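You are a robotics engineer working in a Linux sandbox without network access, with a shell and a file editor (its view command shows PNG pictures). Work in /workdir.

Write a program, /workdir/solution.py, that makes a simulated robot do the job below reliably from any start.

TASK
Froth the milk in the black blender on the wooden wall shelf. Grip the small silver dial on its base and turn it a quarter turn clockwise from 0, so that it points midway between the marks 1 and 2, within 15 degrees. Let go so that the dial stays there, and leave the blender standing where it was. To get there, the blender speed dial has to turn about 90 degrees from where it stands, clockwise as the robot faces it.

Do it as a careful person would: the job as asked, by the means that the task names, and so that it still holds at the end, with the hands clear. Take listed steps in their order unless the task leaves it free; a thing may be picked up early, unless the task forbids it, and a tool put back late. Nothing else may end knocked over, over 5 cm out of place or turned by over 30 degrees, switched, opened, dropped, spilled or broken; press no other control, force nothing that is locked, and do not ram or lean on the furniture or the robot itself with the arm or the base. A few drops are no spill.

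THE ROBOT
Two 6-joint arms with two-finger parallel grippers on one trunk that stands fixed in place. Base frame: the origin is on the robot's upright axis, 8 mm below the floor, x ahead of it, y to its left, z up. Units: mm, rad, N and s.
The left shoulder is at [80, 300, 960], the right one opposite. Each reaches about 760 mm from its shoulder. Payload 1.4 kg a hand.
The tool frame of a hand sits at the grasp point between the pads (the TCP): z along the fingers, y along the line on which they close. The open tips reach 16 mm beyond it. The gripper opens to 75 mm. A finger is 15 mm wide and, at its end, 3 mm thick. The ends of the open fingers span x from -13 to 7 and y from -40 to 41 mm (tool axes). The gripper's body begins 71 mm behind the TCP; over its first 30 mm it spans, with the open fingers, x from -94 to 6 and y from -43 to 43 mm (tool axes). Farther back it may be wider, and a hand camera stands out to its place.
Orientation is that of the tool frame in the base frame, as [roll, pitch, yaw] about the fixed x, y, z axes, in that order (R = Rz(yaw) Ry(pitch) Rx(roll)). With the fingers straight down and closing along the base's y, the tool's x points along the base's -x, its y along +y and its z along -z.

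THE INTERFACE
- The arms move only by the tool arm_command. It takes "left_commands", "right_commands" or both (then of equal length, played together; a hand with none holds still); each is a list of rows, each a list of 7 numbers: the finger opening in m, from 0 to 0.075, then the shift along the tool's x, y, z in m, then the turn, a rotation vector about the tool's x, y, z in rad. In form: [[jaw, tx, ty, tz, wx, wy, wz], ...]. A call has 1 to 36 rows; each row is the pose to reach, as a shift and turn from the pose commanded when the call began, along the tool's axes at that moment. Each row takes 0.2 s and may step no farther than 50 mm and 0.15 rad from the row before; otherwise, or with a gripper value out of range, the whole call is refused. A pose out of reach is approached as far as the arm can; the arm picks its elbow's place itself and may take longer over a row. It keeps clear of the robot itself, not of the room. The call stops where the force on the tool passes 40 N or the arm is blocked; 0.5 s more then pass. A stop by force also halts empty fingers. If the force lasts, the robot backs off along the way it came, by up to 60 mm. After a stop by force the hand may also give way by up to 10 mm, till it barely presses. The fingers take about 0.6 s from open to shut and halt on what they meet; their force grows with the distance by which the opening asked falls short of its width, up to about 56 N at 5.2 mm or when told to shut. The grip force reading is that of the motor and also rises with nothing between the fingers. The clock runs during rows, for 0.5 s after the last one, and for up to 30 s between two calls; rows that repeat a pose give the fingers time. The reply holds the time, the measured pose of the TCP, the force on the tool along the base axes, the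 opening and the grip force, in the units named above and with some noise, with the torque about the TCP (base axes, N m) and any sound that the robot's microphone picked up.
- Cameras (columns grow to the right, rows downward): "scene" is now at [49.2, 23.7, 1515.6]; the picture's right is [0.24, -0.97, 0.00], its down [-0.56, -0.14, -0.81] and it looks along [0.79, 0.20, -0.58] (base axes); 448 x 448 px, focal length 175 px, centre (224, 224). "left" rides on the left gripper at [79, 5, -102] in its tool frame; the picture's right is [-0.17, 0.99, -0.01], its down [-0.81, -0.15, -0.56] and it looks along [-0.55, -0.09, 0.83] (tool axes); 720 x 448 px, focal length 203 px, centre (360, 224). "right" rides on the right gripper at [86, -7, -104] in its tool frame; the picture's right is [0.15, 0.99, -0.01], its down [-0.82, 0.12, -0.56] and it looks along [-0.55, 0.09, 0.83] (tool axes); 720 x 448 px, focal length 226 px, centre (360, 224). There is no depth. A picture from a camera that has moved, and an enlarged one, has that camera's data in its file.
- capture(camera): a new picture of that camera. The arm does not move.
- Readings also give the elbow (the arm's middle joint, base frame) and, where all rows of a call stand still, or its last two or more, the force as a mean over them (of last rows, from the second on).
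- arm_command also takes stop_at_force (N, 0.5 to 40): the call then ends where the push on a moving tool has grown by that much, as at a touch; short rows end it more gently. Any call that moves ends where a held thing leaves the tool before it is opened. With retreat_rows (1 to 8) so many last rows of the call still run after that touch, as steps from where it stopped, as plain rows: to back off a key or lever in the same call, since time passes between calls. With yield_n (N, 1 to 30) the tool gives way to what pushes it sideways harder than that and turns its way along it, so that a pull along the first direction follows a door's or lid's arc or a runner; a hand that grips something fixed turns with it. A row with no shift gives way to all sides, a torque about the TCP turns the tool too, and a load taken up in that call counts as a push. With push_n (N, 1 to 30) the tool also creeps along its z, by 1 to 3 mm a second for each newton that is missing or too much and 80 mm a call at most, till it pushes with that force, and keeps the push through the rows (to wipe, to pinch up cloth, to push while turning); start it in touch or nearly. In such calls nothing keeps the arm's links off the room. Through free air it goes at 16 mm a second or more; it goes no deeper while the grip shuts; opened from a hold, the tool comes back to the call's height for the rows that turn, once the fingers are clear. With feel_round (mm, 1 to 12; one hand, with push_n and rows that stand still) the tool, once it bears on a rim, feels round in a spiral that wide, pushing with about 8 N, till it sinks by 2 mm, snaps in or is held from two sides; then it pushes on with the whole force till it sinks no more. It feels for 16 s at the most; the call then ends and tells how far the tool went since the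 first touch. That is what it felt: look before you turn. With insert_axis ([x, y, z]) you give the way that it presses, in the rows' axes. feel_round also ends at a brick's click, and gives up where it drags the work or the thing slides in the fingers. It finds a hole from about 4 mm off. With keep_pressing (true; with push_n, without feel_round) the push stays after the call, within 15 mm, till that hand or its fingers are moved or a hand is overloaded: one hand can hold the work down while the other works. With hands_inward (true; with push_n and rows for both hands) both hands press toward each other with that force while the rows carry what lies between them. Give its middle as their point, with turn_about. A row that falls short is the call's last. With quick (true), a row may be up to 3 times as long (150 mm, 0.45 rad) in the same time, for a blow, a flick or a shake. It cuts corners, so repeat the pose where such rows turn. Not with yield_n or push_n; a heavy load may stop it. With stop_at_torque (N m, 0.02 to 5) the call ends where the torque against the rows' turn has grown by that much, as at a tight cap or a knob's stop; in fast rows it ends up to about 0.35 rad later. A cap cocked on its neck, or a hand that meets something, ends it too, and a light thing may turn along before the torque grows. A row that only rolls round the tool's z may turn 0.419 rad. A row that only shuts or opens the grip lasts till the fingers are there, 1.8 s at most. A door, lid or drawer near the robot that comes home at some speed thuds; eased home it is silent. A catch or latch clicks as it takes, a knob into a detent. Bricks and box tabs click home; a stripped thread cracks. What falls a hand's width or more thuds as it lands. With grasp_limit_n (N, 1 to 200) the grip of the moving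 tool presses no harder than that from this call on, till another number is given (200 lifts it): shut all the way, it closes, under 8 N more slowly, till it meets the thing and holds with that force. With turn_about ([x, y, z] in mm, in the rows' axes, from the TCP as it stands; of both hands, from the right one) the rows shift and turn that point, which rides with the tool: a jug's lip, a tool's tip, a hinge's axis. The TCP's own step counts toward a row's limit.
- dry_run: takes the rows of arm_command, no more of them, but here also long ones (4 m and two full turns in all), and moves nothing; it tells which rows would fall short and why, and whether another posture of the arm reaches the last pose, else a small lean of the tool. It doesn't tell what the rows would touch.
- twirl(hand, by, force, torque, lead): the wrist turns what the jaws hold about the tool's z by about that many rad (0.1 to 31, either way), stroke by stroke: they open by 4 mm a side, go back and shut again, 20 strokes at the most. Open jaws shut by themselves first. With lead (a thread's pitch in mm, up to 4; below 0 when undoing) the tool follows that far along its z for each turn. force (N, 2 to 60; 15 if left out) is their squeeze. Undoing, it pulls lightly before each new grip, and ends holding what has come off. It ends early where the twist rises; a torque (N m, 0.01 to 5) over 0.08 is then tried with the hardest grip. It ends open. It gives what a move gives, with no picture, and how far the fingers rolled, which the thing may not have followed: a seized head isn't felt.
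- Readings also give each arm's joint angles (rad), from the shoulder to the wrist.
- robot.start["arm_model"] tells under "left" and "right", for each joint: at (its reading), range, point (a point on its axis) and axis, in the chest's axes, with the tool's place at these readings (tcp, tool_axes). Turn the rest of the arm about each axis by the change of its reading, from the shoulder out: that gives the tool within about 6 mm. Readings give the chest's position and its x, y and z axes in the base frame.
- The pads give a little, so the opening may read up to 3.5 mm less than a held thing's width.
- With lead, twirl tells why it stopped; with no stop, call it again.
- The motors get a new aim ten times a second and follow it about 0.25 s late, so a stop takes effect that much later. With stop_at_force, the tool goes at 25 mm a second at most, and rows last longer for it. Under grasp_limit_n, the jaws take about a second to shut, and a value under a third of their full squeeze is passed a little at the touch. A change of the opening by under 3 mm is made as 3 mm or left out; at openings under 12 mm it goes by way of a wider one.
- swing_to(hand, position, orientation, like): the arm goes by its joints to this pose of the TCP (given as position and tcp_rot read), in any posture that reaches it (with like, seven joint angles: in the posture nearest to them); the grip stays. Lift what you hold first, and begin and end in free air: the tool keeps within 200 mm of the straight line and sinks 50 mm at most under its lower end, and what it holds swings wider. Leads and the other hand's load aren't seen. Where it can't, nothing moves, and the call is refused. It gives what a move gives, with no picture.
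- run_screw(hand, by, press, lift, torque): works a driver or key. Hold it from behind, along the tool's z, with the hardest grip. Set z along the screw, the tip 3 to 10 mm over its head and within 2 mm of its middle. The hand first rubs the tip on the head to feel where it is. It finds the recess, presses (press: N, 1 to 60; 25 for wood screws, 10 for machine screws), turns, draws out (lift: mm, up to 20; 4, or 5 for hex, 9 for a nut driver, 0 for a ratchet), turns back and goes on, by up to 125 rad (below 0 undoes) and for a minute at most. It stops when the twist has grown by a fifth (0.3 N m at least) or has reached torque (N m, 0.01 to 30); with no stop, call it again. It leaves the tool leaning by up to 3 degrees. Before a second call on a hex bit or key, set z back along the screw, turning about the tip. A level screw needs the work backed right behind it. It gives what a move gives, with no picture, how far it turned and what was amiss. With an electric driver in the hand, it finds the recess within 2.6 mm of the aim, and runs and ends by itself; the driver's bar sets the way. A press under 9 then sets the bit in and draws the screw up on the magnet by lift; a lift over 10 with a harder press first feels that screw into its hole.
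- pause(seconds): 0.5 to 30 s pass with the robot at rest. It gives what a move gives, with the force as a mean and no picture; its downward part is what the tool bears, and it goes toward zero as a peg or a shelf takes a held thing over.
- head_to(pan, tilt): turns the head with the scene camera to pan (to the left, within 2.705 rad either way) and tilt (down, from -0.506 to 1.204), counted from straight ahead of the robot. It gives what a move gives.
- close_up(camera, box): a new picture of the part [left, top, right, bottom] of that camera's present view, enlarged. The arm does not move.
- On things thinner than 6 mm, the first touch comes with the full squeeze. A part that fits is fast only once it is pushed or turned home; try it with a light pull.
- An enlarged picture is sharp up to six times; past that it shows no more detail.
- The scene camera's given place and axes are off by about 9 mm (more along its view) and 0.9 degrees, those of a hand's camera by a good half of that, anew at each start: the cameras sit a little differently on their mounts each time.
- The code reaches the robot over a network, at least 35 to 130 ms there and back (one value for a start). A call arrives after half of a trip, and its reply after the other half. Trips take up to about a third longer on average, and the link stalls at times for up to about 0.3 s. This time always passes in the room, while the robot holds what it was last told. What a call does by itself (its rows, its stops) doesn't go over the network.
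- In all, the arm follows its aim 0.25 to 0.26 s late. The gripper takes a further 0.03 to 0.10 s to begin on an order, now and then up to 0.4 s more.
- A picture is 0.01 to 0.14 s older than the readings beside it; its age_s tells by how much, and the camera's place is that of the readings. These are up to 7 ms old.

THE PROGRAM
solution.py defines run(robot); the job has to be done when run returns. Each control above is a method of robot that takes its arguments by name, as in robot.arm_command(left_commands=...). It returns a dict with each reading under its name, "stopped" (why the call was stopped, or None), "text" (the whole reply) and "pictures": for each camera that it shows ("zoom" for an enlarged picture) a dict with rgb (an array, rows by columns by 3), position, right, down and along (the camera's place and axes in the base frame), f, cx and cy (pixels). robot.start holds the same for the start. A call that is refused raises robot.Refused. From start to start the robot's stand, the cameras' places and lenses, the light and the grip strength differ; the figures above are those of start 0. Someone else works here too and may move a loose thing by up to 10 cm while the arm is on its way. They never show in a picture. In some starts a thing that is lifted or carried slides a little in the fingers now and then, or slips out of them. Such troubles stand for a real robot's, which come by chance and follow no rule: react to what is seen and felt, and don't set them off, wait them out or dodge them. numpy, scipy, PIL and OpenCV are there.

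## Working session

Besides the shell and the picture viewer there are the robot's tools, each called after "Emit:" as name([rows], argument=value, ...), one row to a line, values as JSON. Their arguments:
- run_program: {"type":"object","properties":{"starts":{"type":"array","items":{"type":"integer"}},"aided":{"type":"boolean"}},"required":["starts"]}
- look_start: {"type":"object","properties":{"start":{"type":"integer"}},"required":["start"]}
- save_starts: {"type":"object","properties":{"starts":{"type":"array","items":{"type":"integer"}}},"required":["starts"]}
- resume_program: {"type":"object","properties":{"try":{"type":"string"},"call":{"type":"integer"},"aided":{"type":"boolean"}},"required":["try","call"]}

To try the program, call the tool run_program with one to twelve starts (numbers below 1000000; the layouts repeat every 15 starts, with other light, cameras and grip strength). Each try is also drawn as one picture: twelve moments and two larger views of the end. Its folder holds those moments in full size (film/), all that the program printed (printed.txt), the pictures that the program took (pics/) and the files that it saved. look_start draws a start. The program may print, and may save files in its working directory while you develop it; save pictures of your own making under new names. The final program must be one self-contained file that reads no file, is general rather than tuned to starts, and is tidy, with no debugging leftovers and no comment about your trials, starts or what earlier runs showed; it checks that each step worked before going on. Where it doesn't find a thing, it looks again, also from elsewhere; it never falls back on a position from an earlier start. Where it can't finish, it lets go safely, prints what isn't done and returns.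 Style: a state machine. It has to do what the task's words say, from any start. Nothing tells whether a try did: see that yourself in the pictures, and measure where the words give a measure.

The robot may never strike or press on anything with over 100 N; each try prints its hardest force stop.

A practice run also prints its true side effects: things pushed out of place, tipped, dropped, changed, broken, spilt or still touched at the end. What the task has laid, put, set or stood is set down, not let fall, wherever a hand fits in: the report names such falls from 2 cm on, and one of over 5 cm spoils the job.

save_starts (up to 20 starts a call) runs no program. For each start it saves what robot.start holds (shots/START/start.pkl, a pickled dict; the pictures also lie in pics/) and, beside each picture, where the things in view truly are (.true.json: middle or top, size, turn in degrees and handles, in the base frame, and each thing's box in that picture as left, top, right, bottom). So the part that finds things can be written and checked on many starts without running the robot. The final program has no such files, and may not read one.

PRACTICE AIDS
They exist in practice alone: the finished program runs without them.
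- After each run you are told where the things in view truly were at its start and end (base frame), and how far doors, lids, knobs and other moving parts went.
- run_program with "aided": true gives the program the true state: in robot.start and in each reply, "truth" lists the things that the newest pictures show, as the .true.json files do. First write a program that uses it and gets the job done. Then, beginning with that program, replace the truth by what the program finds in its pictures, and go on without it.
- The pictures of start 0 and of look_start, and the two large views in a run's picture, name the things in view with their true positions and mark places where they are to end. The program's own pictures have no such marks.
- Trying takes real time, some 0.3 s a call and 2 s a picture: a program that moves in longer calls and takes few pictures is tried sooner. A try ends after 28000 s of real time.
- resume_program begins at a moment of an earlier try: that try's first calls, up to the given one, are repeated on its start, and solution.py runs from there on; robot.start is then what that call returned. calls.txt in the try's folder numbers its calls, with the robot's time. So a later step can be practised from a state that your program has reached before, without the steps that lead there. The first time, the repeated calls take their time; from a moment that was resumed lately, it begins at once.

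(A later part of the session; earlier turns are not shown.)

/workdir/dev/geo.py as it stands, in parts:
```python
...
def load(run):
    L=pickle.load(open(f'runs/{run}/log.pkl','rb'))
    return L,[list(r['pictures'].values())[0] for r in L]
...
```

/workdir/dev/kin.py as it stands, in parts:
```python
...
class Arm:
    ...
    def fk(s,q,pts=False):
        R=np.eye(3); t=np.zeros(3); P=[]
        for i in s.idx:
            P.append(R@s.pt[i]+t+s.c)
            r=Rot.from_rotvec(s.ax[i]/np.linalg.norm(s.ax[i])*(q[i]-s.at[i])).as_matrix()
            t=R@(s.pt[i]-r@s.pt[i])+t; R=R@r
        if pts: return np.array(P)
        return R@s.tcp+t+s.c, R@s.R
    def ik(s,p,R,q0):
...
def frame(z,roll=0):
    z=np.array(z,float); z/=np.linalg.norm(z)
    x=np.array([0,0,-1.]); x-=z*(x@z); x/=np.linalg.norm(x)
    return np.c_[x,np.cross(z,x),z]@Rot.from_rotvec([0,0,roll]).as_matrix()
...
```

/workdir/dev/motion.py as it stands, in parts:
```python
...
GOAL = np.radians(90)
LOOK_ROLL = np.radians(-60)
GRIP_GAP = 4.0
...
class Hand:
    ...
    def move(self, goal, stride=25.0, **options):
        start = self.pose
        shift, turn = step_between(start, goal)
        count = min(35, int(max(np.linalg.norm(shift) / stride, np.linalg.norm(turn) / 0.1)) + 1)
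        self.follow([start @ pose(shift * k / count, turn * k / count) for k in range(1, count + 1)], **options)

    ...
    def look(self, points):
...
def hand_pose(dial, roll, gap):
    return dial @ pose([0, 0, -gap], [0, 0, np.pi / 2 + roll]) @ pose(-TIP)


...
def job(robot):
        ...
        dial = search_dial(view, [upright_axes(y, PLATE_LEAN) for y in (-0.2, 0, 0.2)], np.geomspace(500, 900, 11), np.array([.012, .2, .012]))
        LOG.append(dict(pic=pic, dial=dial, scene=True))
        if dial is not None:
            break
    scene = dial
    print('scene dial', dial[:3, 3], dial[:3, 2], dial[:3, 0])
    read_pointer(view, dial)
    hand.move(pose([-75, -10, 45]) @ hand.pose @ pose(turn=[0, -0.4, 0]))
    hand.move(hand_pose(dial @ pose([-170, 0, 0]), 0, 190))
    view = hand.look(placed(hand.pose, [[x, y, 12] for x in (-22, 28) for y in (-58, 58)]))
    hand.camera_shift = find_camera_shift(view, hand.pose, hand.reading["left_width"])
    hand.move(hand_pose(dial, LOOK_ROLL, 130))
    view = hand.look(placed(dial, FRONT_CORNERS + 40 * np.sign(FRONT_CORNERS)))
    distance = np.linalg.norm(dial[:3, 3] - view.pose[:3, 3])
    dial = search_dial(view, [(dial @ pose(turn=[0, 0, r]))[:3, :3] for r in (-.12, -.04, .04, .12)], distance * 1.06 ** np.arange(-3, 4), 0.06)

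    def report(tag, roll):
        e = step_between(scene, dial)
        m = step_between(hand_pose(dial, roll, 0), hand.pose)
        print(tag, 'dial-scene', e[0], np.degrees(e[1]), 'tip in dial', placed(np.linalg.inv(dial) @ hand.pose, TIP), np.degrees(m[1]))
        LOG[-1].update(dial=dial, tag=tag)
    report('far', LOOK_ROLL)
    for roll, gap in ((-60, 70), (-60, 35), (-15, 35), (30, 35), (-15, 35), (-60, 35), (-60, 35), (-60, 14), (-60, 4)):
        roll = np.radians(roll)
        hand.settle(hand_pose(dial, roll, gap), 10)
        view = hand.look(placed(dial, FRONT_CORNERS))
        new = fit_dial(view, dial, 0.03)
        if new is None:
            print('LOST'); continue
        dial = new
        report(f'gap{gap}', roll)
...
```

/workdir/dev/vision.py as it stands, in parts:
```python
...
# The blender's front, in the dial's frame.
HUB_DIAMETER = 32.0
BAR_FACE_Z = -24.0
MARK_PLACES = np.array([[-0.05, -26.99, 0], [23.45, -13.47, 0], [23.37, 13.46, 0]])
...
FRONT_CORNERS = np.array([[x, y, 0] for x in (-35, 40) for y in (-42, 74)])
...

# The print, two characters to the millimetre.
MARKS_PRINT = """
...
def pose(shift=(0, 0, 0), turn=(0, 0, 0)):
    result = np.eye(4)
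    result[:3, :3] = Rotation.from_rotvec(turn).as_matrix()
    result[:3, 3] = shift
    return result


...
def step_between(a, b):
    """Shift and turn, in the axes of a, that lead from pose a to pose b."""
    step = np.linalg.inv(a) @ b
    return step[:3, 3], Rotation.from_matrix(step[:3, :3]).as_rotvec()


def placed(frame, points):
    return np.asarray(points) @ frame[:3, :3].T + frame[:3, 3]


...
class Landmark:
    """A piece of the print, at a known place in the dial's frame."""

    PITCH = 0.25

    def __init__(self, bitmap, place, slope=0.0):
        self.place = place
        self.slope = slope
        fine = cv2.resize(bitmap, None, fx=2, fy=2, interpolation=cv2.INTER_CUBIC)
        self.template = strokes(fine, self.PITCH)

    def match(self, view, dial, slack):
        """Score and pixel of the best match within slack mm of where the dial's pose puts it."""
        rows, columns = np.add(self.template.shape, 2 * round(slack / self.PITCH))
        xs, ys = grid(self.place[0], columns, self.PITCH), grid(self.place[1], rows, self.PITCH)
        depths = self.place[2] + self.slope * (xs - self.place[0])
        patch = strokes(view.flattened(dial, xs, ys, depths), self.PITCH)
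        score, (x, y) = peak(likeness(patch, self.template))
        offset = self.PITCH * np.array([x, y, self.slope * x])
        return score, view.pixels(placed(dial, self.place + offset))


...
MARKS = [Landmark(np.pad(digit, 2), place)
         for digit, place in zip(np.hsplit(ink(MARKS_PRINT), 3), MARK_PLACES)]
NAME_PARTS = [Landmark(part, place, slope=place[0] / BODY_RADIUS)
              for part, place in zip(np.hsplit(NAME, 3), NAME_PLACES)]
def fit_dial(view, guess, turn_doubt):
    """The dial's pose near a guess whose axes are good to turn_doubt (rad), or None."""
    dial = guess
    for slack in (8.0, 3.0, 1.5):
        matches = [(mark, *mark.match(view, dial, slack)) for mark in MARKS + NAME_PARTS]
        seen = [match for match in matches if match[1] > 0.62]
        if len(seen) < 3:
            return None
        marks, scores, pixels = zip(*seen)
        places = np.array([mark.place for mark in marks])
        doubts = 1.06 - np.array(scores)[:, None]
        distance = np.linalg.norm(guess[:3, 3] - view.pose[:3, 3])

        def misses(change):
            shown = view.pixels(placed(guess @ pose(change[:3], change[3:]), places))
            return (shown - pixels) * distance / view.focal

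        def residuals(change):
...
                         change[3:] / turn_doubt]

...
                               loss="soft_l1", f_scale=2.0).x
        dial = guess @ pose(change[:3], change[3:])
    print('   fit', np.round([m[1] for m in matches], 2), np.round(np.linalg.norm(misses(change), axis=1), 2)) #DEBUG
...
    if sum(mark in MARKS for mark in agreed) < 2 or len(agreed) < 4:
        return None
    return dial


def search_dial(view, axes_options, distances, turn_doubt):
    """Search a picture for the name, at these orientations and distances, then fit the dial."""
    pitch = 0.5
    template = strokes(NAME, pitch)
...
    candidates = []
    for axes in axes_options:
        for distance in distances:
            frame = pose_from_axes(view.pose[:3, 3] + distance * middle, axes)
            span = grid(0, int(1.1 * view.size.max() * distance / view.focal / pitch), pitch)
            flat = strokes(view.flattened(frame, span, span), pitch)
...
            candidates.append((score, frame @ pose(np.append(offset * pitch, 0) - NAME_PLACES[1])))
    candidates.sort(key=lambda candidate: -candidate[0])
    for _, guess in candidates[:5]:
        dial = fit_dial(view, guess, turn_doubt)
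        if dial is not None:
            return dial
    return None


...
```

```bash
cd /workdir; cat > dev/reach.py <<'E'
from kin import *
np.set_printoptions(precision=2,suppress=True)
st=pickle.load(open('shots/0/start.pkl','rb')); A=Arm(st)
for d,ax in [((653,98,1224),(1,0,-.05)),((665,88,1244),(1,0,-.05)),((665,88,1244),(1,0.1,-.12)),((675,80,1250),(1,0,-.05)),((690,70,1250),(1,0,-.05))]:
    for roll in (-20,0,25,50,70):
        R=frame(ax,np.radians(roll)); p=np.array(d)-20*R[:,2]
        q,e=A.ik(p,R,[0,.4,0,1.6,-.5,1.57,0]); P=A.fk(q,True)
        print(d,ax,roll,q,round(e,1),round(np.linalg.norm(P[3]-P[1])))
E
python3 dev/reach.py; grep -h "joint angles" runs/003_start11/printed.txt | head
```

```text
(653, 98, 1224) (1, 0, -0.05) -20 [0.43 0.46 0.   1.02 0.15 2.   0.37] 0.0 477
(653, 98, 1224) (1, 0, -0.05) 0 [0.46 0.5  0.   0.95 0.18 2.03 0.02] 0.0 484
(653, 98, 1224) (1, 0, -0.05) 25 [ 0.49  0.54  0.    0.91  0.18  2.06 -0.41] 0.0 488
(653, 98, 1224) (1, 0, -0.05) 50 [ 0.52  0.55  0.    0.93  0.14  2.09 -0.84] 0.0 486
(653, 98, 1224) (1, 0, -0.05) 70 [ 0.54  0.55  0.    0.99  0.09  2.11 -1.19] 0.0 480
(665, 88, 1244) (1, 0, -0.05) -20 [0.44 0.6  0.   0.71 0.31 2.01 0.37] 0.0 502
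(665, 88, 1244) (1, 0, -0.05) 0 [0.47 0.67 0.   0.58 0.38 2.04 0.03] 0.0 509
(665, 88, 1244) (1, 0, -0.05) 25 [ 0.5   0.74  0.    0.48  0.41  2.07 -0.41] 0.0 512
(665, 88, 1244) (1, 0, -0.05) 50 [ 0.53  0.73  0.    0.54  0.36  2.1  -0.84] 0.0 510
(665, 88, 1244) (1, 0, -0.05) 70 [ 0.54  0.7   0.    0.66  0.27  2.11 -1.19] 0.0 505
(665, 88, 1244) (1, 0.1, -0.12) -20 [0.47 0.82 0.   0.24 0.63 2.13 0.42] 4.7 516
(665, 88, 1244) (1, 0.1, -0.12) 0 [0.49 0.83 0.   0.24 0.6  2.15 0.06] 10.1 516
(665, 88, 1244) (1, 0.1, -0.12) 25 [ 0.52  0.85  0.    0.24  0.56  2.17 -0.38] 13.5 516
(665, 88, 1244) (1, 0.1, -0.12) 50 [ 0.55  0.88  0.    0.24  0.55  2.2  -0.82] 12.7 516
(665, 88, 1244) (1, 0.1, -0.12) 70 [ 0.56  0.9   0.    0.24  0.54  2.21 -1.16] 9.0 516
(675, 80, 1250) (1, 0, -0.05) -20 [0.44 0.78 0.   0.36 0.49 2.01 0.37] 0.0 515
(675, 80, 1250) (1, 0, -0.05) 0 [0.47 0.85 0.   0.24 0.52 2.04 0.02] 4.1 516
(675, 80, 1250) (1, 0, -0.05) 25 [ 0.5   0.87  0.    0.24  0.5   2.07 -0.42] 6.8 516
(675, 80, 1250) (1, 0, -0.05) 50 [ 0.53  0.89  0.    0.24  0.48  2.09 -0.85] 5.4 516
(675, 80, 1250) (1, 0, -0.05) 70 [ 0.55  0.91  0.    0.24  0.47  2.11 -1.19] 1.5 516
(690, 70, 1250) (1, 0, -0.05) -20 [0.45 0.87 0.   0.24 0.48 2.01 0.36] 8.9 516
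(690, 70, 1250) (1, 0, -0.05) 0 [0.47 0.88 0.   0.24 0.46 2.03 0.01] 13.7 516
(690, 70, 1250) (1, 0, -0.05) 25 [ 0.5   0.9   0.    0.24  0.43  2.05 -0.44] 16.5 516
(690, 70, 1250) (1, 0, -0.05) 50 [ 0.53  0.92  0.    0.24  0.41  2.08 -0.87] 15.5 516
(690, 70, 1250) (1, 0, -0.05) 70 [ 0.54  0.94  0.    0.24  0.41  2.09 -1.22] 11.9 516
```

```bash
cd /workdir; python3 - <<'E'
import numpy as np
s=open('dev/vision.py').read()
k=1.031
M=np.round(k*np.array([[-0.05, -26.99, 0], [23.45, -13.47, 0], [23.37, 13.46, 0]]),2); N=np.round(k*np.array([[-12.64, 60.78, 2.23], [0.18, 60.78, 1.16], [13.03, 60.73, 2.13]]),2)
import re
s=re.sub(r"MARK_PLACES = .*",f"MARK_PLACES = np.array({M.tolist()})",s,1)
s=re.sub(r"NAME_PLACES = .*",f"NAME_PLACES = np.array({N.tolist()})",s,1)
s=s.replace("HUB_DIAMETER = 32.0","HUB_DIAMETER = 34.0").replace("BAR_FACE_Z = -24.0","BAR_FACE_Z = -25.0")
s=s.replace("# The print, two characters to the millimetre.","# The print, drawn at PRINT_PITCH mm a character.\nPRINT_PITCH = 0.51")
s=s.replace("    PITCH = 0.25","    PITCH = PRINT_PITCH / 2").replace("    pitch = 0.5\n","    pitch = PRINT_PITCH\n")
s=s.replace('''    def match(self, view, dial, slack):''','''    def in_sight(self, view, dial):
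        """Whether the line from here to the camera passes clear of the knob."""
        line = placed(np.linalg.inv(dial), view.pose[:3, 3]) - self.place
        passing = self.place + np.outer(np.linspace(0, BAR_FACE_Z, 8), line / line[2])
        return np.linalg.norm(passing[:, :2], axis=1).min() > HUB_DIAMETER / 2 + 2

    def match(self, view, dial, slack):''')
s=s.replace('''for mark in MARKS + NAME_PARTS]
''','''
                   for mark in MARKS + NAME_PARTS if mark.in_sight(view, dial)]
''').replace("slack)) \n","slack))\n")
s=s.replace('''    agreed = [mark for mark, miss in zip(marks, misses(change)) if np.linalg.norm(miss) < 0.6]
    if sum(mark in MARKS for mark in agreed) < 2 or len(agreed) < 4:
        return None
    return dial
''','''    agreeing = np.linalg.norm(misses(change), axis=1) < 0.4
    return dial if agreeing.sum() >= 4 else None
''')
open('dev/vision.py','w').write(s)
m=open('dev/motion.py').read()
m=m.replace("LOOK_ROLL = np.radians(-60)","LOOK_ROLL = np.radians(-20)").replace("hand_pose(dial @ pose([-170, 0, 0]), 0, 190)","hand_pose(dial @ pose([-190, 0, 0]), 0, 190) @ pose(turn=[-.3, -.1, 0])")
i=m.index("    for roll, gap in (")
m=m[:i]+'''    for g in (4, -60):
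        st = [step_between(hand.pose, hand_pose(dial, LOOK_ROLL + GOAL * k / 4, g)) for k in range(5)]
        r = robot.dry_run(left_commands=[[.075, *(a / 1000), *b] for a, b in st]); r.pop('truth', None); print(r)
    for gap, jaw in [(g, 75) for g in (90, 60, 40, 27)] + [(g, 56) for g in (17, 10, 6, 4, 2, 1, 0, -1, -2, -2, -2, -2)]:
        hand.jaw = jaw
        hand.move(hand_pose(dial, LOOK_ROLL, gap), 6)
        view = hand.look(placed(dial, FRONT_CORNERS))
        new = fit_dial(view, dial, 0.015)
        if new is None:
            print('LOST'); break
        dial = new
        report(f'gap{gap}', LOOK_ROLL)
    hand.jaw = 75
    hand.move(hand_pose(dial, LOOK_ROLL, 100), 6)
'''
open('solution.py','w').write(s+m)
E
```

```text
<stdin>:6: DeprecationWarning: 'count' is passed as positional argument
<stdin>:7: DeprecationWarning: 'count' is passed as positional argument
```

Emit:
run_program(starts=[13], aided=true)

```text
start 13: the program ran to its end; ended at 37 s after 43 calls; force stops 0; side effects: none; picture: runs/007_start13/film.png
truly, at the start (base frame, mm): blender speed dial middle [641.0, 98.0, 1224.0], turned to 0.0 degrees (shut 0.0, open 120.0); air fryer timer dial middle [445.0, -313.0, 960.0], turned to 0.0 degrees (shut 0.0, open 270.0); air fryer temperature dial middle [444.0, -223.0, 960.0], turned to 0.0 degrees (shut 0.0, open 270.0); air fryer basket middle [496.0, -268.0, 831.0], slid to 0.0 (shut 0.0, open 125.0); air fryer middle [559.0, -267.0, 886.0], turned -90.0 degrees; checked cloth middle [509.0, -66.0, 690.0], its own corners [[499.0, -18.0, 636.0], [488.0, -111.0, 632.0], [524.0, -111.0, 636.0], [540.0, -16.0, 634.0]], 27% lying open; steel tray middle [667.0, -267.0, 750.0], turned -90.0 degrees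; black chocolate jug middle [662.0, 275.0, 1195.0], turned -177.0 degrees; right sink door middle [538.0, 483.0, 527.0], turned to 0.0 degrees (shut 0.0, open 54.0); tall steel cup middle [665.0, -69.0, 761.0], turned 0.0 degrees
truly, at the end (base frame, mm): blender speed dial middle [641.0, 98.0, 1224.0], turned to 0.0 degrees (shut 0.0, open 120.0); air fryer timer dial middle [445.0, -313.0, 960.0], turned to 0.0 degrees (shut 0.0, open 270.0); air fryer temperature dial middle [444.0, -223.0, 960.0], turned to 0.0 degrees (shut 0.0, open 270.0); blender middle [734.0, 99.0, 1215.0], turned -90.0 degrees; air fryer basket middle [496.0, -268.0, 831.0], slid to 0.0 (shut 0.0, open 125.0); black chocolate jug middle [662.0, 275.0, 1195.0], turned -177.0 degrees; blender jug middle [734.0, 74.0, 1393.0], turned -90.0 degrees; cream measuring jug middle [692.0, -102.0, 1183.0], turned -162.0 degrees; air fryer middle [559.0, -267.0, 886.0], turned -90.0 degrees; blender lid middle [733.0, 99.0, 1502.0], turned -90.0 degrees; checked cloth middle [509.0, -66.0, 690.0], its own corners [[499.0, -18.0, 636.0], [488.0, -111.0, 632.0], [524.0, -111.0, 636.0], [540.0, -16.0, 634.0]], 27% lying open; steel tray middle [667.0, -267.0, 750.0], turned -90.0 degrees; kettle base middle [741.0, -274.0, 1151.0], turned -70.0 degrees; air fryer plug middle [842.0, -10.0, 930.0], turned -90.0 degrees; kettle lid middle [742.0, -277.0, 1354.0], turned to -0.0 degrees (shut 0.0, open 82.0); kettle middle [751.0, -304.0, 1254.0], turned -70.0 degrees
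truly, parts that move: blender speed dial turns from 0 (shut) to 120 (open) degrees: 0 at the start, 0 to 0 on the way, 0 at the end; air fryer timer dial turns from 0 (shut) to 270 (open) degrees: 0 at the start, 0 to 0 on the way, 0 at the end; air fryer temperature dial turns from 0 (shut) to 270 (open) degrees: 0 at the start, 0 to 0 on the way, 0 at the end; air fryer basket slides from 0 (shut) to 125 (open) mm: 0 at the start, 0 to 0 on the way, 0 at the end; right sink door turns from 0 (shut) to 54 (open) degrees: 0 at the start, 0 to 0 on the way, 0 at the end; kettle lid turns from 0 (shut) to 82 (open) degrees: -0 at the start, -0 to -0 on the way, -0 at the end
 dial [ 0.14 -0.56 -1.64] [ 0.09 -0.01 -0.07]
   move [0.47 0.3  0.64] miss [-0.27  0.02  0.42] [-0.06 -0.15  0.  ] F [-4.0, 1.4, -1.9] T [-0.02, -0.02, 0.01] w 56.1 0.2 None []
   drift [-0.34 -0.27  0.16]
   fit [0.8  0.98 0.99 0.98 0.98] [0.11 0.01 0.02 0.03 0.01]
gap1 dial-scene [-7.02 -8.45  4.78] [ 1.55 -2.09 -1.57] tip in dial [ 0.34  0.24 -1.88] [ 0.1   0.11 -0.03]
   move [-0.32  0.21  1.88] miss [-0.15 -0.09  0.36] [-0.   -0.    0.09] F [-6.7, 2.3, -4.5] T [-0.01, -0.08, 0.06] w 56.1 0.1 None []
   drift [-0.4  -0.39  0.08]
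   fit [0.76 0.98 0.99 0.98 0.98] [0.18 0.02 0.02 0.03 0.  ]
gap0 dial-scene [-6.88 -8.38  4.76] [ 1.52 -2.08 -1.58] tip in dial [-0.16  0.11 -0.34] [-0.   -0.03 -0.08]
   move [-0.05 -0.19  1.34] miss [ 0.24 -0.55 -0.08] [-0.07  0.09  0.09] F [-5.5, 2.2, -3.1] T [-0.03, -0.06, 0.05] w 56.1 0.0 None []
   drift [-0.2  -0.01 -0.08]
   fit [0.81 0.97 0.99 0.98 0.98] [0.27 0.03 0.03 0.03 0.01]
gap-1 dial-scene [-6.7  -8.44  4.69] [ 1.47 -2.09 -1.61] tip in dial [-0.77 -0.01  1.16] [ 0.1  -0.13 -0.07]
   move [ 0.24 -0.75  0.84] miss [ 0.13 -0.07 -0.93] [0.07 0.11 0.06] F [-5.8, 3.1, -4.5] T [-0.06, -0.09, 0.04] w 56.1 0.1 None []
   drift [-0.04 -0.4   0.08]
   fit [0.92 0.97 0.98 0.98 0.98] [0.09 0.04 0.03 0.03 0.01]
gap-2 dial-scene [-6.61 -8.31  4.55] [ 1.42 -2.11 -1.62] tip in dial [-0.23 -0.25  3.08] [-0.04 -0.14 -0.05]
   move [ 0.27 -0.12 -1.08] miss [ 0.46  0.47 -0.65] [-0.08  0.14  0.05] F [2.1, -2.1, 2.4] T [-0.03, 0.0, -0.03] w 56.1 0.1 None []
   drift [-0.03 -0.2   0.2 ]
   fit [0.89 0.97 0.99 0.98 0.98] [0.12 0.04 0.02 0.03 0.  ]
gap-2 dial-scene [-5.99 -8.53  4.11] [ 1.46 -2.05 -1.61] tip in dial [-0.31 -0.42  3.1 ] [ 0.   -0.14 -0.06]
   move [ 0.46 -0.15 -1.1 ] miss [-3.43 -1.13 -1.31] [ 0.16 -0.37 -0.15] F [-5.9, 1.8, -4.3] T [-0.07, -0.13, 0.04] w 56.1 0.1 None []
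   drift [ 0.28 -0.15  0.52]
   fit [0.35 0.97 0.99 0.98 0.98] [0.   0.01 0.03 0.01]
gap-2 dial-scene [-5.32 -8.41  3.8 ] [ 1.59 -1.95 -1.53] tip in dial [-0.56  3.62  3.61] [-0.29  0.46  0.08]
   move [-3.07 -1.67 -1.64] miss [-3.44 -0.23 -0.97] [ 0.08 -0.27 -0.17] F [3.5, -1.2, 2.9] T [-0.05, -0.01, -0.05] w 56.1 0.1 None []
   drift [-0.42 -0.97  0.19]
   fit [0.37 0.97 0.99 0.98 0.98] [0.   0.01 0.02 0.02]
gap-2 dial-scene [-4.91 -8.77  3.34] [ 1.63 -1.88 -1.54] tip in dial [0.55 3.76 3.42] [-0.17  0.28  0.19]
   move [  -3.15   -0.42 -103.43] miss [-1.63 -0.25 -2.41] [ 0.07 -0.64 -0.51] F [5.0, -1.6, 1.8] T [0.04, 0.05, -0.03] w 75.0 0.0 None []
```

```bash
cd /workdir; grep -v drift runs/007_start13/printed.txt | sed 's/ T \[.*//' | head -48
```

```text
   fit [0.94 0.94 0.92 0.93 0.93 0.94] [0.01 0.03 0.04 0.02 0.04 0.03]
scene dial [ 646.16   94.79 1225.17] [ 1.    0.   -0.05] [ 0. -1. -0.]
   pointer -2.0 0.12539408 0.01282245
   move [ 74.78 -10.99 -45.14] miss [ 0.73 -0.29  1.22] [-0.09 -0.17  0.1 ] F [3.1, 1.3, 0.9]
   move [-226.31   -5.98 -234.56] miss [-5.2  -1.96  3.54] [-0.25 -0.63 -0.19] F [-1.5, 1.7, -3.4]
   tip 0.8199027180671692
   tip 0.774284303188324
   shift [-3.69  5.45 -1.16] [ 0.26  1.6  -0.25 -1.56]
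   move [  -2.81 -201.19    5.41] miss [ 4.9  -0.23 -1.12] [ 0.24  1.17 -0.5 ] F [-3.6, 2.1, -3.0]
   fit [0.93 0.92 0.94 0.95 0.93] [0.02 0.03 0.03 0.02 0.01]
far dial-scene [ -8.49 -10.73   6.47] [ 1.02 -1.29 -1.87] tip in dial [   3.24    3.62 -135.65] [0.65 0.23 2.36]
{'stopped': None, 'text': 'every row is in reach', 'every row is in reach': '', 'pictures': {}}
{'stopped': None, 'text': 'left hand would fall short: row 1, 2, 3, 4, 5 (row 1: the arm is stretched; short by 13.0 mm and 0.0 rad; no clear posture reaches the last pose from here; it does with the tool turned by [0.0, -0.489, -0.209] rad about the base axes)', 'left hand would fall short': 'row 1, 2, 3, 4, 5 (row 1: the arm is stretched; short by 13.0 mm and 0.0 rad; no clear posture reaches the last pose from here; it does with the tool turned by [0.0, -0.489, -0.209] rad about the base axes)', 'pictures': {}}
   move [-4.54  2.33 45.61] miss [0.32 4.02 0.68] [-0.28 -0.03  0.42] F [-6.1, 2.4, -3.8]
   fit [0.97 0.98 0.99 0.98 0.98] [0.02 0.02 0.03 0.02 0.01]
gap90 dial-scene [-9.4  -9.84  6.69] [ 1.15 -1.59 -1.74] tip in dial [  4.17  -2.8  -90.94] [ 0.52  0.25 -0.55]
   move [ 1.09  5.02 30.9 ] miss [0.11 0.   0.4 ] [0.11 0.11 0.41] F [-4.5, 2.2, -4.0]
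   fit [0.97 0.98 0.98 0.98 0.98] [0.02 0.01 0.04 0.02 0.01]
gap60 dial-scene [-8.37 -9.55  5.98] [ 1.34 -1.85 -1.63] tip in dial [ -1.33  -0.64 -59.65] [ 0.06  0.17 -0.52]
   move [ 1.05 -1.02 19.66] miss [ 0.68 -0.37  0.06] [-0.18  0.19  0.03] F [-5.3, 3.0, -3.0]
   fit [0.97 0.98 0.98 0.98 0.98] [0.   0.01 0.01 0.02 0.01]
gap40 dial-scene [-8.04 -9.35  5.54] [ 1.39 -1.9  -1.62] tip in dial [ -0.9   -0.81 -39.6 ] [ 0.21 -0.13 -0.04]
   move [ 1.06 -0.58 12.6 ] miss [0.44 2.63 0.22] [-0.08  0.07 -0.08] F [-5.8, 2.5, -3.4]
   fit [0.97 0.97 0.98 0.98 0.98] [0.02 0.03 0.01 0.02 0.01]
gap27 dial-scene [-7.75 -8.98  5.25] [ 1.35 -1.89 -1.63] tip in dial [  2.07  -1.69 -26.92] [ 0.09 -0.11  0.09]
   move [0.87 2.51 9.91] miss [-1.5  -1.17  0.21] [ 0.05 -0.03 -0.1 ] F [-7.8, 1.2, -3.9]
   fit [0.84 0.95 0.98 0.98 0.98] [0.03 0.   0.02 0.02 0.  ]
gap17 dial-scene [-7.73 -8.86  5.17] [ 1.41 -1.97 -1.61] tip in dial [ -0.63   1.68 -17.13] [0.   0.12 0.08]
   move [-1.35 -1.17  7.12] miss [ 0.61  0.77 -0.77] [ 0.09  0.03 -0.07] F [-7.0, 2.7, -5.2]
   fit [0.7  0.97 0.99 0.98 0.98] [0.05 0.01 0.02 0.02 0.01]
gap10 dial-scene [-7.04 -8.78  4.92] [ 1.47 -2.03 -1.62] tip in dial [-0.2  -0.94 -8.95] [-0.05  0.05  0.08]
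   move [0.97 0.15 2.95] miss [-0.33 -0.48  0.5 ] [-0.06 -0.09 -0.08] F [-5.0, 1.9, -4.5]
   fit [0.72 0.97 0.99 0.98 0.98] [0.26 0.03 0.02 0.03 0.02]
gap6 dial-scene [-6.8  -8.41  4.74] [ 1.6  -2.08 -1.56] tip in dial [-0.54  0.11 -6.31] [0.05 0.23 0.03]
   move [ 0.14 -0.56  2.31] miss [ 1.03  0.12 -0.46] [-0.06 -0.2   0.03] F [-7.1, 2.5, -3.5]
   fit [0.84 0.98 0.99 0.98 0.98] [0.05 0.01 0.02 0.03 0.01]
gap4 dial-scene [-6.89 -8.47  4.59] [ 1.57 -2.1  -1.57] tip in dial [-0.12 -0.89 -3.4 ] [ 0.09  0.17 -0.03]
   move [0.92 0.17 1.4 ] miss [ 0.46  0.37 -0.1 ] [-0.13  0.03  0.1 ] F [1.0, -0.9, 2.0]
   fit [0.83 0.97 0.99 0.98 0.98] [0.06 0.01 0.01 0.03 0.01]
gap2 dial-scene [-6.8  -8.49  4.33] [ 1.6  -2.07 -1.6 ] tip in dial [ 0.14 -0.56 -1.64] [ 0.09 -0.01 -0.07]
   move [0.47 0.3  0.64] miss [-0.27  0.02  0.42] [-0.06 -0.15  0.  ] F [-4.0, 1.4, -1.9]
   fit [0.8  0.98 0.99 0.98 0.98] [0.11 0.01 0.02 0.03 0.01]
gap1 dial-scene [-7.02 -8.45  4.78] [ 1.55 -2.09 -1.57] tip in dial [ 0.34  0.24 -1.88] [ 0.1   0.11 -0.03]
   move [-0.32  0.21  1.88] miss [-0.15 -0.09  0.36] [-0.   -0.    0.09] F [-6.7, 2.3, -4.5]
   fit [0.76 0.98 0.99 0.98 0.98] [0.18 0.02 0.02 0.03 0.  ]
gap0 dial-scene [-6.88 -8.38  4.76] [ 1.52 -2.08 -1.58] tip in dial [-0.16  0.11 -0.34] [-0.   -0.03 -0.08]
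   move [-0.05 -0.19  1.34] miss [ 0.24 -0.55 -0.08] [-0.07  0.09  0.09] F [-5.5, 2.2, -3.1]
   fit [0.81 0.97 0.99 0.98 0.98] [0.27 0.03 0.03 0.03 0.01]
```

```bash
cd /workdir; cat dev/vision.py
```

```text
"""Turn the blender's speed dial to midway between its marks 1 and 2 with the left hand.

The dial is located by the print around it: the marks 0, 1, 2 and the maker's name.
Poses are 4 x 4 matrices, lengths are in mm. The dial's frame sits where its axis meets the
scale plate: x to the right, y down and z into the blender, so clockwise is positive about z.
"""
from enum import Enum, auto

import cv2
import numpy as np
from scipy.optimize import least_squares
from scipy.spatial.transform import Rotation

# The blender's front, in the dial's frame.
HUB_DIAMETER = 34.0
BAR_FACE_Z = -25.0
MARK_PLACES = np.array([[-0.05, -27.83, 0.0], [24.18, -13.89, 0.0], [24.09, 13.88, 0.0]])
NAME_PLACES = np.array([[-13.03, 62.66, 2.3], [0.19, 62.66, 1.2], [13.43, 62.61, 2.2]])
BODY_RADIUS = 85.0
PLATE_LEAN = 0.05
FRONT_CORNERS = np.array([[x, y, 0] for x in (-35, 40) for y in (-42, 74)])

STEEPEST_SHELF_VIEW = np.radians(45)

# The print, drawn at PRINT_PITCH mm a character.
PRINT_PITCH = 0.51
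MARKS_PRINT = """
...:::......:+:.....:+++:..
..#####....+##+....:#####:.
.:#+:+#:..####+....##+.+#+.
.+#:.:#+..+:+#+....++..:#+.
.##:.:##....+#+........##+.
.##:.:##....+#+......:###..
.##:.:#+....:#+.....:###...
.+#:.:#+....+#+....:##+....
.:##:##:...:+#+:...###:::..
..+###+...#######.:#######.
....:.....+++++++..+++++++.
"""
NAME_PRINT = """
........................................................................
...:........:...+##...............:+++:............................###..
..###:....+###:.###:.............:####:............++..............###..
..###:...+###...###:.............+##+.............+##:.............###:.
..###:..+###....###:.....:::....:###+:....:::....:###+:....:::....:###..
..###:.+###.....###:..:######:.:######:.+#####+.:######:.+#####+..:###..
..###:+###......###:.:########:.######:+##++###+:#####+.+###+###:..###:.
..#######.......###:.###+..+###..+##:..###...++:..###:..###:.+##+..###..
..#######+......###::###....###..+##:..###+::.....###:....:::+###.:###:.
..####+###:.....###::##+....###:.+##:..+######+...###:..:########..###:.
..###:.+###.....###::##+....###:.+##:...:######+..###:.:####++###..###:.
..###:..+###....###::###....###..+##:......:+###:.###:.+###..+###.:###:.
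..###:...###+...###:.###+..+###..+##:.:##:...###:.###:.+###.:####..###:.
..###:...:###+..###:.:########:..+##:..###+:+###..#####:##########.###:.
..###:....+###:.###:..:######:...+##:..:######+...+####:+####++###:###:.
..:::......::::.:::.....::::.....:+:.....::::......::::..:::...::..:::..
"""

# The fingers' ends, in the tool frame.
TIP = np.array([0.0, 0.0, 16.0])
TIP_WIDTH = 11.0
# A finger's outline on the camera's side: (outward from its pad, back from its end).
TIP_OUTLINE = np.array([[0, 1.2], [1.2, 0.5], [2, 0], [2.8, 0.6], [3.2, 2], [6.1, 18]])


# ---------------------------------------------------------------- geometry

def pose(shift=(0, 0, 0), turn=(0, 0, 0)):
    result = np.eye(4)
    result[:3, :3] = Rotation.from_rotvec(turn).as_matrix()
    result[:3, 3] = shift
    return result


def pose_from_axes(origin, axes):
    return pose(origin, Rotation.from_matrix(axes).as_rotvec())


def step_between(a, b):
    """Shift and turn, in the axes of a, that lead from pose a to pose b."""
    step = np.linalg.inv(a) @ b
    return step[:3, 3], Rotation.from_matrix(step[:3, :3]).as_rotvec()


def placed(frame, points):
    return np.asarray(points) @ frame[:3, :3].T + frame[:3, 3]


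def upright_axes(yaw, dip):
    """Axes (right, down, ahead) of a view along this heading, dipped below the horizon."""
    level = np.array([[0, 0, 1], [-1, 0, 0], [0, -1, 0]])
    return Rotation.from_euler("yz", [dip, yaw]).as_matrix() @ level


def grid(centre, count, pitch):
    return centre + (np.arange(count) - (count - 1) / 2) * pitch


# ---------------------------------------------------------------- vision

class View:
    """A grey picture with its camera."""

    def __init__(self, picture):
        axes = np.column_stack([picture["right"], picture["down"], picture["along"]])
        self.pose = pose_from_axes(picture["position"], axes)
        self.focal = picture["f"]
        self.centre = np.array([picture["cx"], picture["cy"]]) - 0.5
        self.grey = cv2.cvtColor(np.asarray(picture["rgb"], np.float32), cv2.COLOR_RGB2GRAY)
        self.size = np.array(self.grey.shape[::-1])

    def pixels(self, points):
        local = (np.asarray(points) - self.pose[:3, 3]) @ self.pose[:3, :3]
        return self.centre + self.focal * local[..., :2] / np.maximum(local[..., 2:], 1.0)

    def rays(self, pixels):
        flat = (pixels - self.centre) / self.focal
        rays = flat @ self.pose[:3, :2].T + self.pose[:3, 2]
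        return rays / np.linalg.norm(rays, axis=-1, keepdims=True)

    def flattened(self, frame, xs, ys, z=0.0):
        """The picture as it falls on the surface at depth z (one value, or one per x) of a frame."""
        x, y = np.meshgrid(xs, ys)
        pixels = self.pixels(placed(frame, np.dstack([x, y, np.zeros_like(x) + z])))
        return cv2.remap(self.grey, pixels.astype(np.float32), None, cv2.INTER_LINEAR,
                         borderMode=cv2.BORDER_REPLICATE)


def blurred(image, sigma):
    return cv2.GaussianBlur(image, (0, 0), sigma)


def strokes(image, pitch):
    """Keep what is about as fine as the print; drop grain and broad reflections."""
    return blurred(image, 0.3 / pitch) - blurred(image, 1.2 / pitch)


def likeness(image, template):
    """Normalised correlation of two stroke images that stays low where the image is blank."""
    energy = cv2.matchTemplate(image * image + 1.0, np.ones_like(template), cv2.TM_CCORR)
    overlap = cv2.matchTemplate(image, template / np.linalg.norm(template), cv2.TM_CCORR)
    return overlap / np.sqrt(np.maximum(energy, template.size))


def peak(scores):
    """The best score and its place (x, y) from the middle of the array, finer than a cell."""
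    _, best, _, (x, y) = cv2.minMaxLoc(scores)
    place = np.array([x, y], float)
    for axis, (line, i) in enumerate(((scores[y], x), (scores[:, x], y))):
        if 0 < i < len(line) - 1:
            bend = 2 * line[i] - line[i - 1] - line[i + 1]
            place[axis] += (line[i + 1] - line[i - 1]) / (2 * bend + 1e-9)
    return best, place - (np.array(scores.shape[::-1]) - 1) / 2


def ink(text):
    return np.array([[".:+#".index(c) / 3 for c in row] for row in text.split()], np.float32)


class Landmark:
    """A piece of the print, at a known place in the dial's frame."""

    PITCH = PRINT_PITCH / 2

    def __init__(self, bitmap, place, slope=0.0):
        self.place = place
        self.slope = slope
        fine = cv2.resize(bitmap, None, fx=2, fy=2, interpolation=cv2.INTER_CUBIC)
        self.template = strokes(fine, self.PITCH)

    def in_sight(self, view, dial):
        """Whether the line from here to the camera passes clear of the knob."""
        line = placed(np.linalg.inv(dial), view.pose[:3, 3]) - self.place
        passing = self.place + np.outer(np.linspace(0, BAR_FACE_Z, 8), line / line[2])
        return np.linalg.norm(passing[:, :2], axis=1).min() > HUB_DIAMETER / 2 + 2

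    def match(self, view, dial, slack):
        """Score and pixel of the best match within slack mm of where the dial's pose puts it."""
        rows, columns = np.add(self.template.shape, 2 * round(slack / self.PITCH))
        xs, ys = grid(self.place[0], columns, self.PITCH), grid(self.place[1], rows, self.PITCH)
        depths = self.place[2] + self.slope * (xs - self.place[0])
        patch = strokes(view.flattened(dial, xs, ys, depths), self.PITCH)
        score, (x, y) = peak(likeness(patch, self.template))
        offset = self.PITCH * np.array([x, y, self.slope * x])
        return score, view.pixels(placed(dial, self.place + offset))


NAME = np.pad(ink(NAME_PRINT), 3)
MARKS = [Landmark(np.pad(digit, 2), place)
         for digit, place in zip(np.hsplit(ink(MARKS_PRINT), 3), MARK_PLACES)]
NAME_PARTS = [Landmark(part, place, slope=place[0] / BODY_RADIUS)
              for part, place in zip(np.hsplit(NAME, 3), NAME_PLACES)]


def fit_dial(view, guess, turn_doubt):
    """The dial's pose near a guess whose axes are good to turn_doubt (rad), or None."""
    dial = guess
    for slack in (8.0, 3.0, 1.5):
        matches = [(mark, *mark.match(view, dial, slack))
                   for mark in MARKS + NAME_PARTS if mark.in_sight(view, dial)]
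        seen = [match for match in matches if match[1] > 0.62]
        if len(seen) < 3:
            return None
        marks, scores, pixels = zip(*seen)
        places = np.array([mark.place for mark in marks])
        doubts = 1.06 - np.array(scores)[:, None]
        distance = np.linalg.norm(guess[:3, 3] - view.pose[:3, 3])

        def misses(change):
            shown = view.pixels(placed(guess @ pose(change[:3], change[3:]), places))
            return (shown - pixels) * distance / view.focal

        def residuals(change):
            return np.r_[(misses(change) / doubts).ravel(), change[:3] / (0.1 * distance),
                         change[3:] / turn_doubt]

        change = least_squares(residuals, np.zeros(6), x_scale=[5, 5, 5, 0.05, 0.05, 0.05],
                               loss="soft_l1", f_scale=2.0).x
        dial = guess @ pose(change[:3], change[3:])
    print('   fit', np.round([m[1] for m in matches], 2), np.round(np.linalg.norm(misses(change), axis=1), 2)) #DEBUG
    agreeing = np.linalg.norm(misses(change), axis=1) < 0.4
    return dial if agreeing.sum() >= 4 else None


def search_dial(view, axes_options, distances, turn_doubt):
    """Search a picture for the name, at these orientations and distances, then fit the dial."""
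    pitch = PRINT_PITCH
    template = strokes(NAME, pitch)
    middle = view.rays(view.size / 2)
    candidates = []
    for axes in axes_options:
        for distance in distances:
            frame = pose_from_axes(view.pose[:3, 3] + distance * middle, axes)
            span = grid(0, int(1.1 * view.size.max() * distance / view.focal / pitch), pitch)
            flat = strokes(view.flattened(frame, span, span), pitch)
            score, offset = peak(likeness(flat, template))
            candidates.append((score, frame @ pose(np.append(offset * pitch, 0) - NAME_PLACES[1])))
    candidates.sort(key=lambda candidate: -candidate[0])
    for _, guess in candidates[:5]:
        dial = fit_dial(view, guess, turn_doubt)
        if dial is not None:
            return dial
    return None


def dark_spots(view, count):
    """Pixels on broad dark things that bear bright details, the likeliest first."""
    width = 2 * round(view.focal * 0.075) + 1
    grey = view.grey.astype(np.uint8)
    ground = cv2.medianBlur(grey, width).astype(np.float32)
    details = cv2.morphologyEx(view.grey, cv2.MORPH_TOPHAT, np.ones((7, 7), np.uint8))
    scores = blurred(details, width / 6) / (blurred(ground, width / 6) + 15) ** 2
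    rise = view.rays(np.dstack(np.meshgrid(*map(np.arange, view.size))))[..., 2]
    scores[rise < -np.sin(STEEPEST_SHELF_VIEW)] = 0
    spots = []
    for _ in range(count):
        spot = cv2.minMaxLoc(scores)[3]
        spots.append(np.array(spot, float))
        cv2.circle(scores, spot, width, 0, -1)
    return spots


def read_pointer(view, dial):
    """The clockwise angle of the dial's bar from the mark 0, or None where it is unclear."""
    pitch = 0.2
    angles = np.radians(np.arange(-30, 150))
    across, along = grid(0, 61, pitch), grid(0, 131, pitch)
    scores = []
    for angle in angles:
        bar = view.flattened(dial @ pose(turn=[0, 0, angle]), across, along, BAR_FACE_Z)
        edges = np.tanh(np.diff(blurred(bar, 1.0), axis=1) / 8)
        scores.append(np.mean(edges.mean(axis=0) ** 2))
    scores = np.array(scores)
    best = angles[np.argmax(scores)]
    rival = scores[np.abs(np.sin(angles - best)) > 0.35].max()
    print('   pointer', np.degrees(best), scores.max(), rival) #DEBUG
    return best if scores.max() > 2 * rival else None


def tip_edges(opening, side):
    """Corners of a fingertip's silhouette in the tool frame, from the pad to the finger's back."""
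    near = [[TIP_WIDTH / 2, side * (opening / 2 + out), -back] for out, back in TIP_OUTLINE]
    return TIP + np.array([[-TIP_WIDTH / 2, side * opening / 2, 0]] + near)


def find_camera_shift(view, tool, opening):
    """How far the hand camera truly sits from its given place (tool axes), by the fingertips."""
    shade = np.log(blurred(view.grey, 1.5) + 10)
    slope = np.dstack([cv2.Sobel(shade, -1, 1, 0), cv2.Sobel(shade, -1, 0, 1)])
    slope /= np.linalg.norm(slope, axis=2, keepdims=True) + 0.5
    ends, end_pixels = [], []
    for side in (-1, 1):
        corners = tip_edges(opening, side)
        outline = view.pixels(placed(tool, corners))
        outline -= outline.min(axis=0)
        stencil = np.zeros((*np.ceil(outline.max(axis=0) + 1).astype(int)[::-1], 2), np.float32)
        for a, b in zip(outline, outline[1:]):
            length = np.linalg.norm(b - a)
            outward = side * np.array([b[1] - a[1], a[0] - b[0]]) / length
            for x, y in np.rint(np.linspace(a, b, int(length) + 2)).astype(int):
                stencil[y, x] = outward / np.sqrt(length)
        scores = cv2.matchTemplate(slope, stencil, cv2.TM_CCORR)
        score, offset = peak(scores / np.linalg.norm(stencil, axis=2).sum())
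        print('   tip', score) #DEBUG
        if score < 0.45:
            return None
        ends.append(corners[3])
        end_pixels.append(outline[3] + offset + (np.array(scores.shape[::-1]) - 1) / 2)
    fit = least_squares(lambda shift: (view.pixels(placed(tool, ends - shift)) - end_pixels).ravel(),
                        np.zeros(3))
    print('   shift', fit.x, fit.fun) #DEBUG
    plausible = np.abs(fit.fun).max() < 0.005 * view.focal and np.linalg.norm(fit.x) < 22
    return fit.x if plausible else None
```

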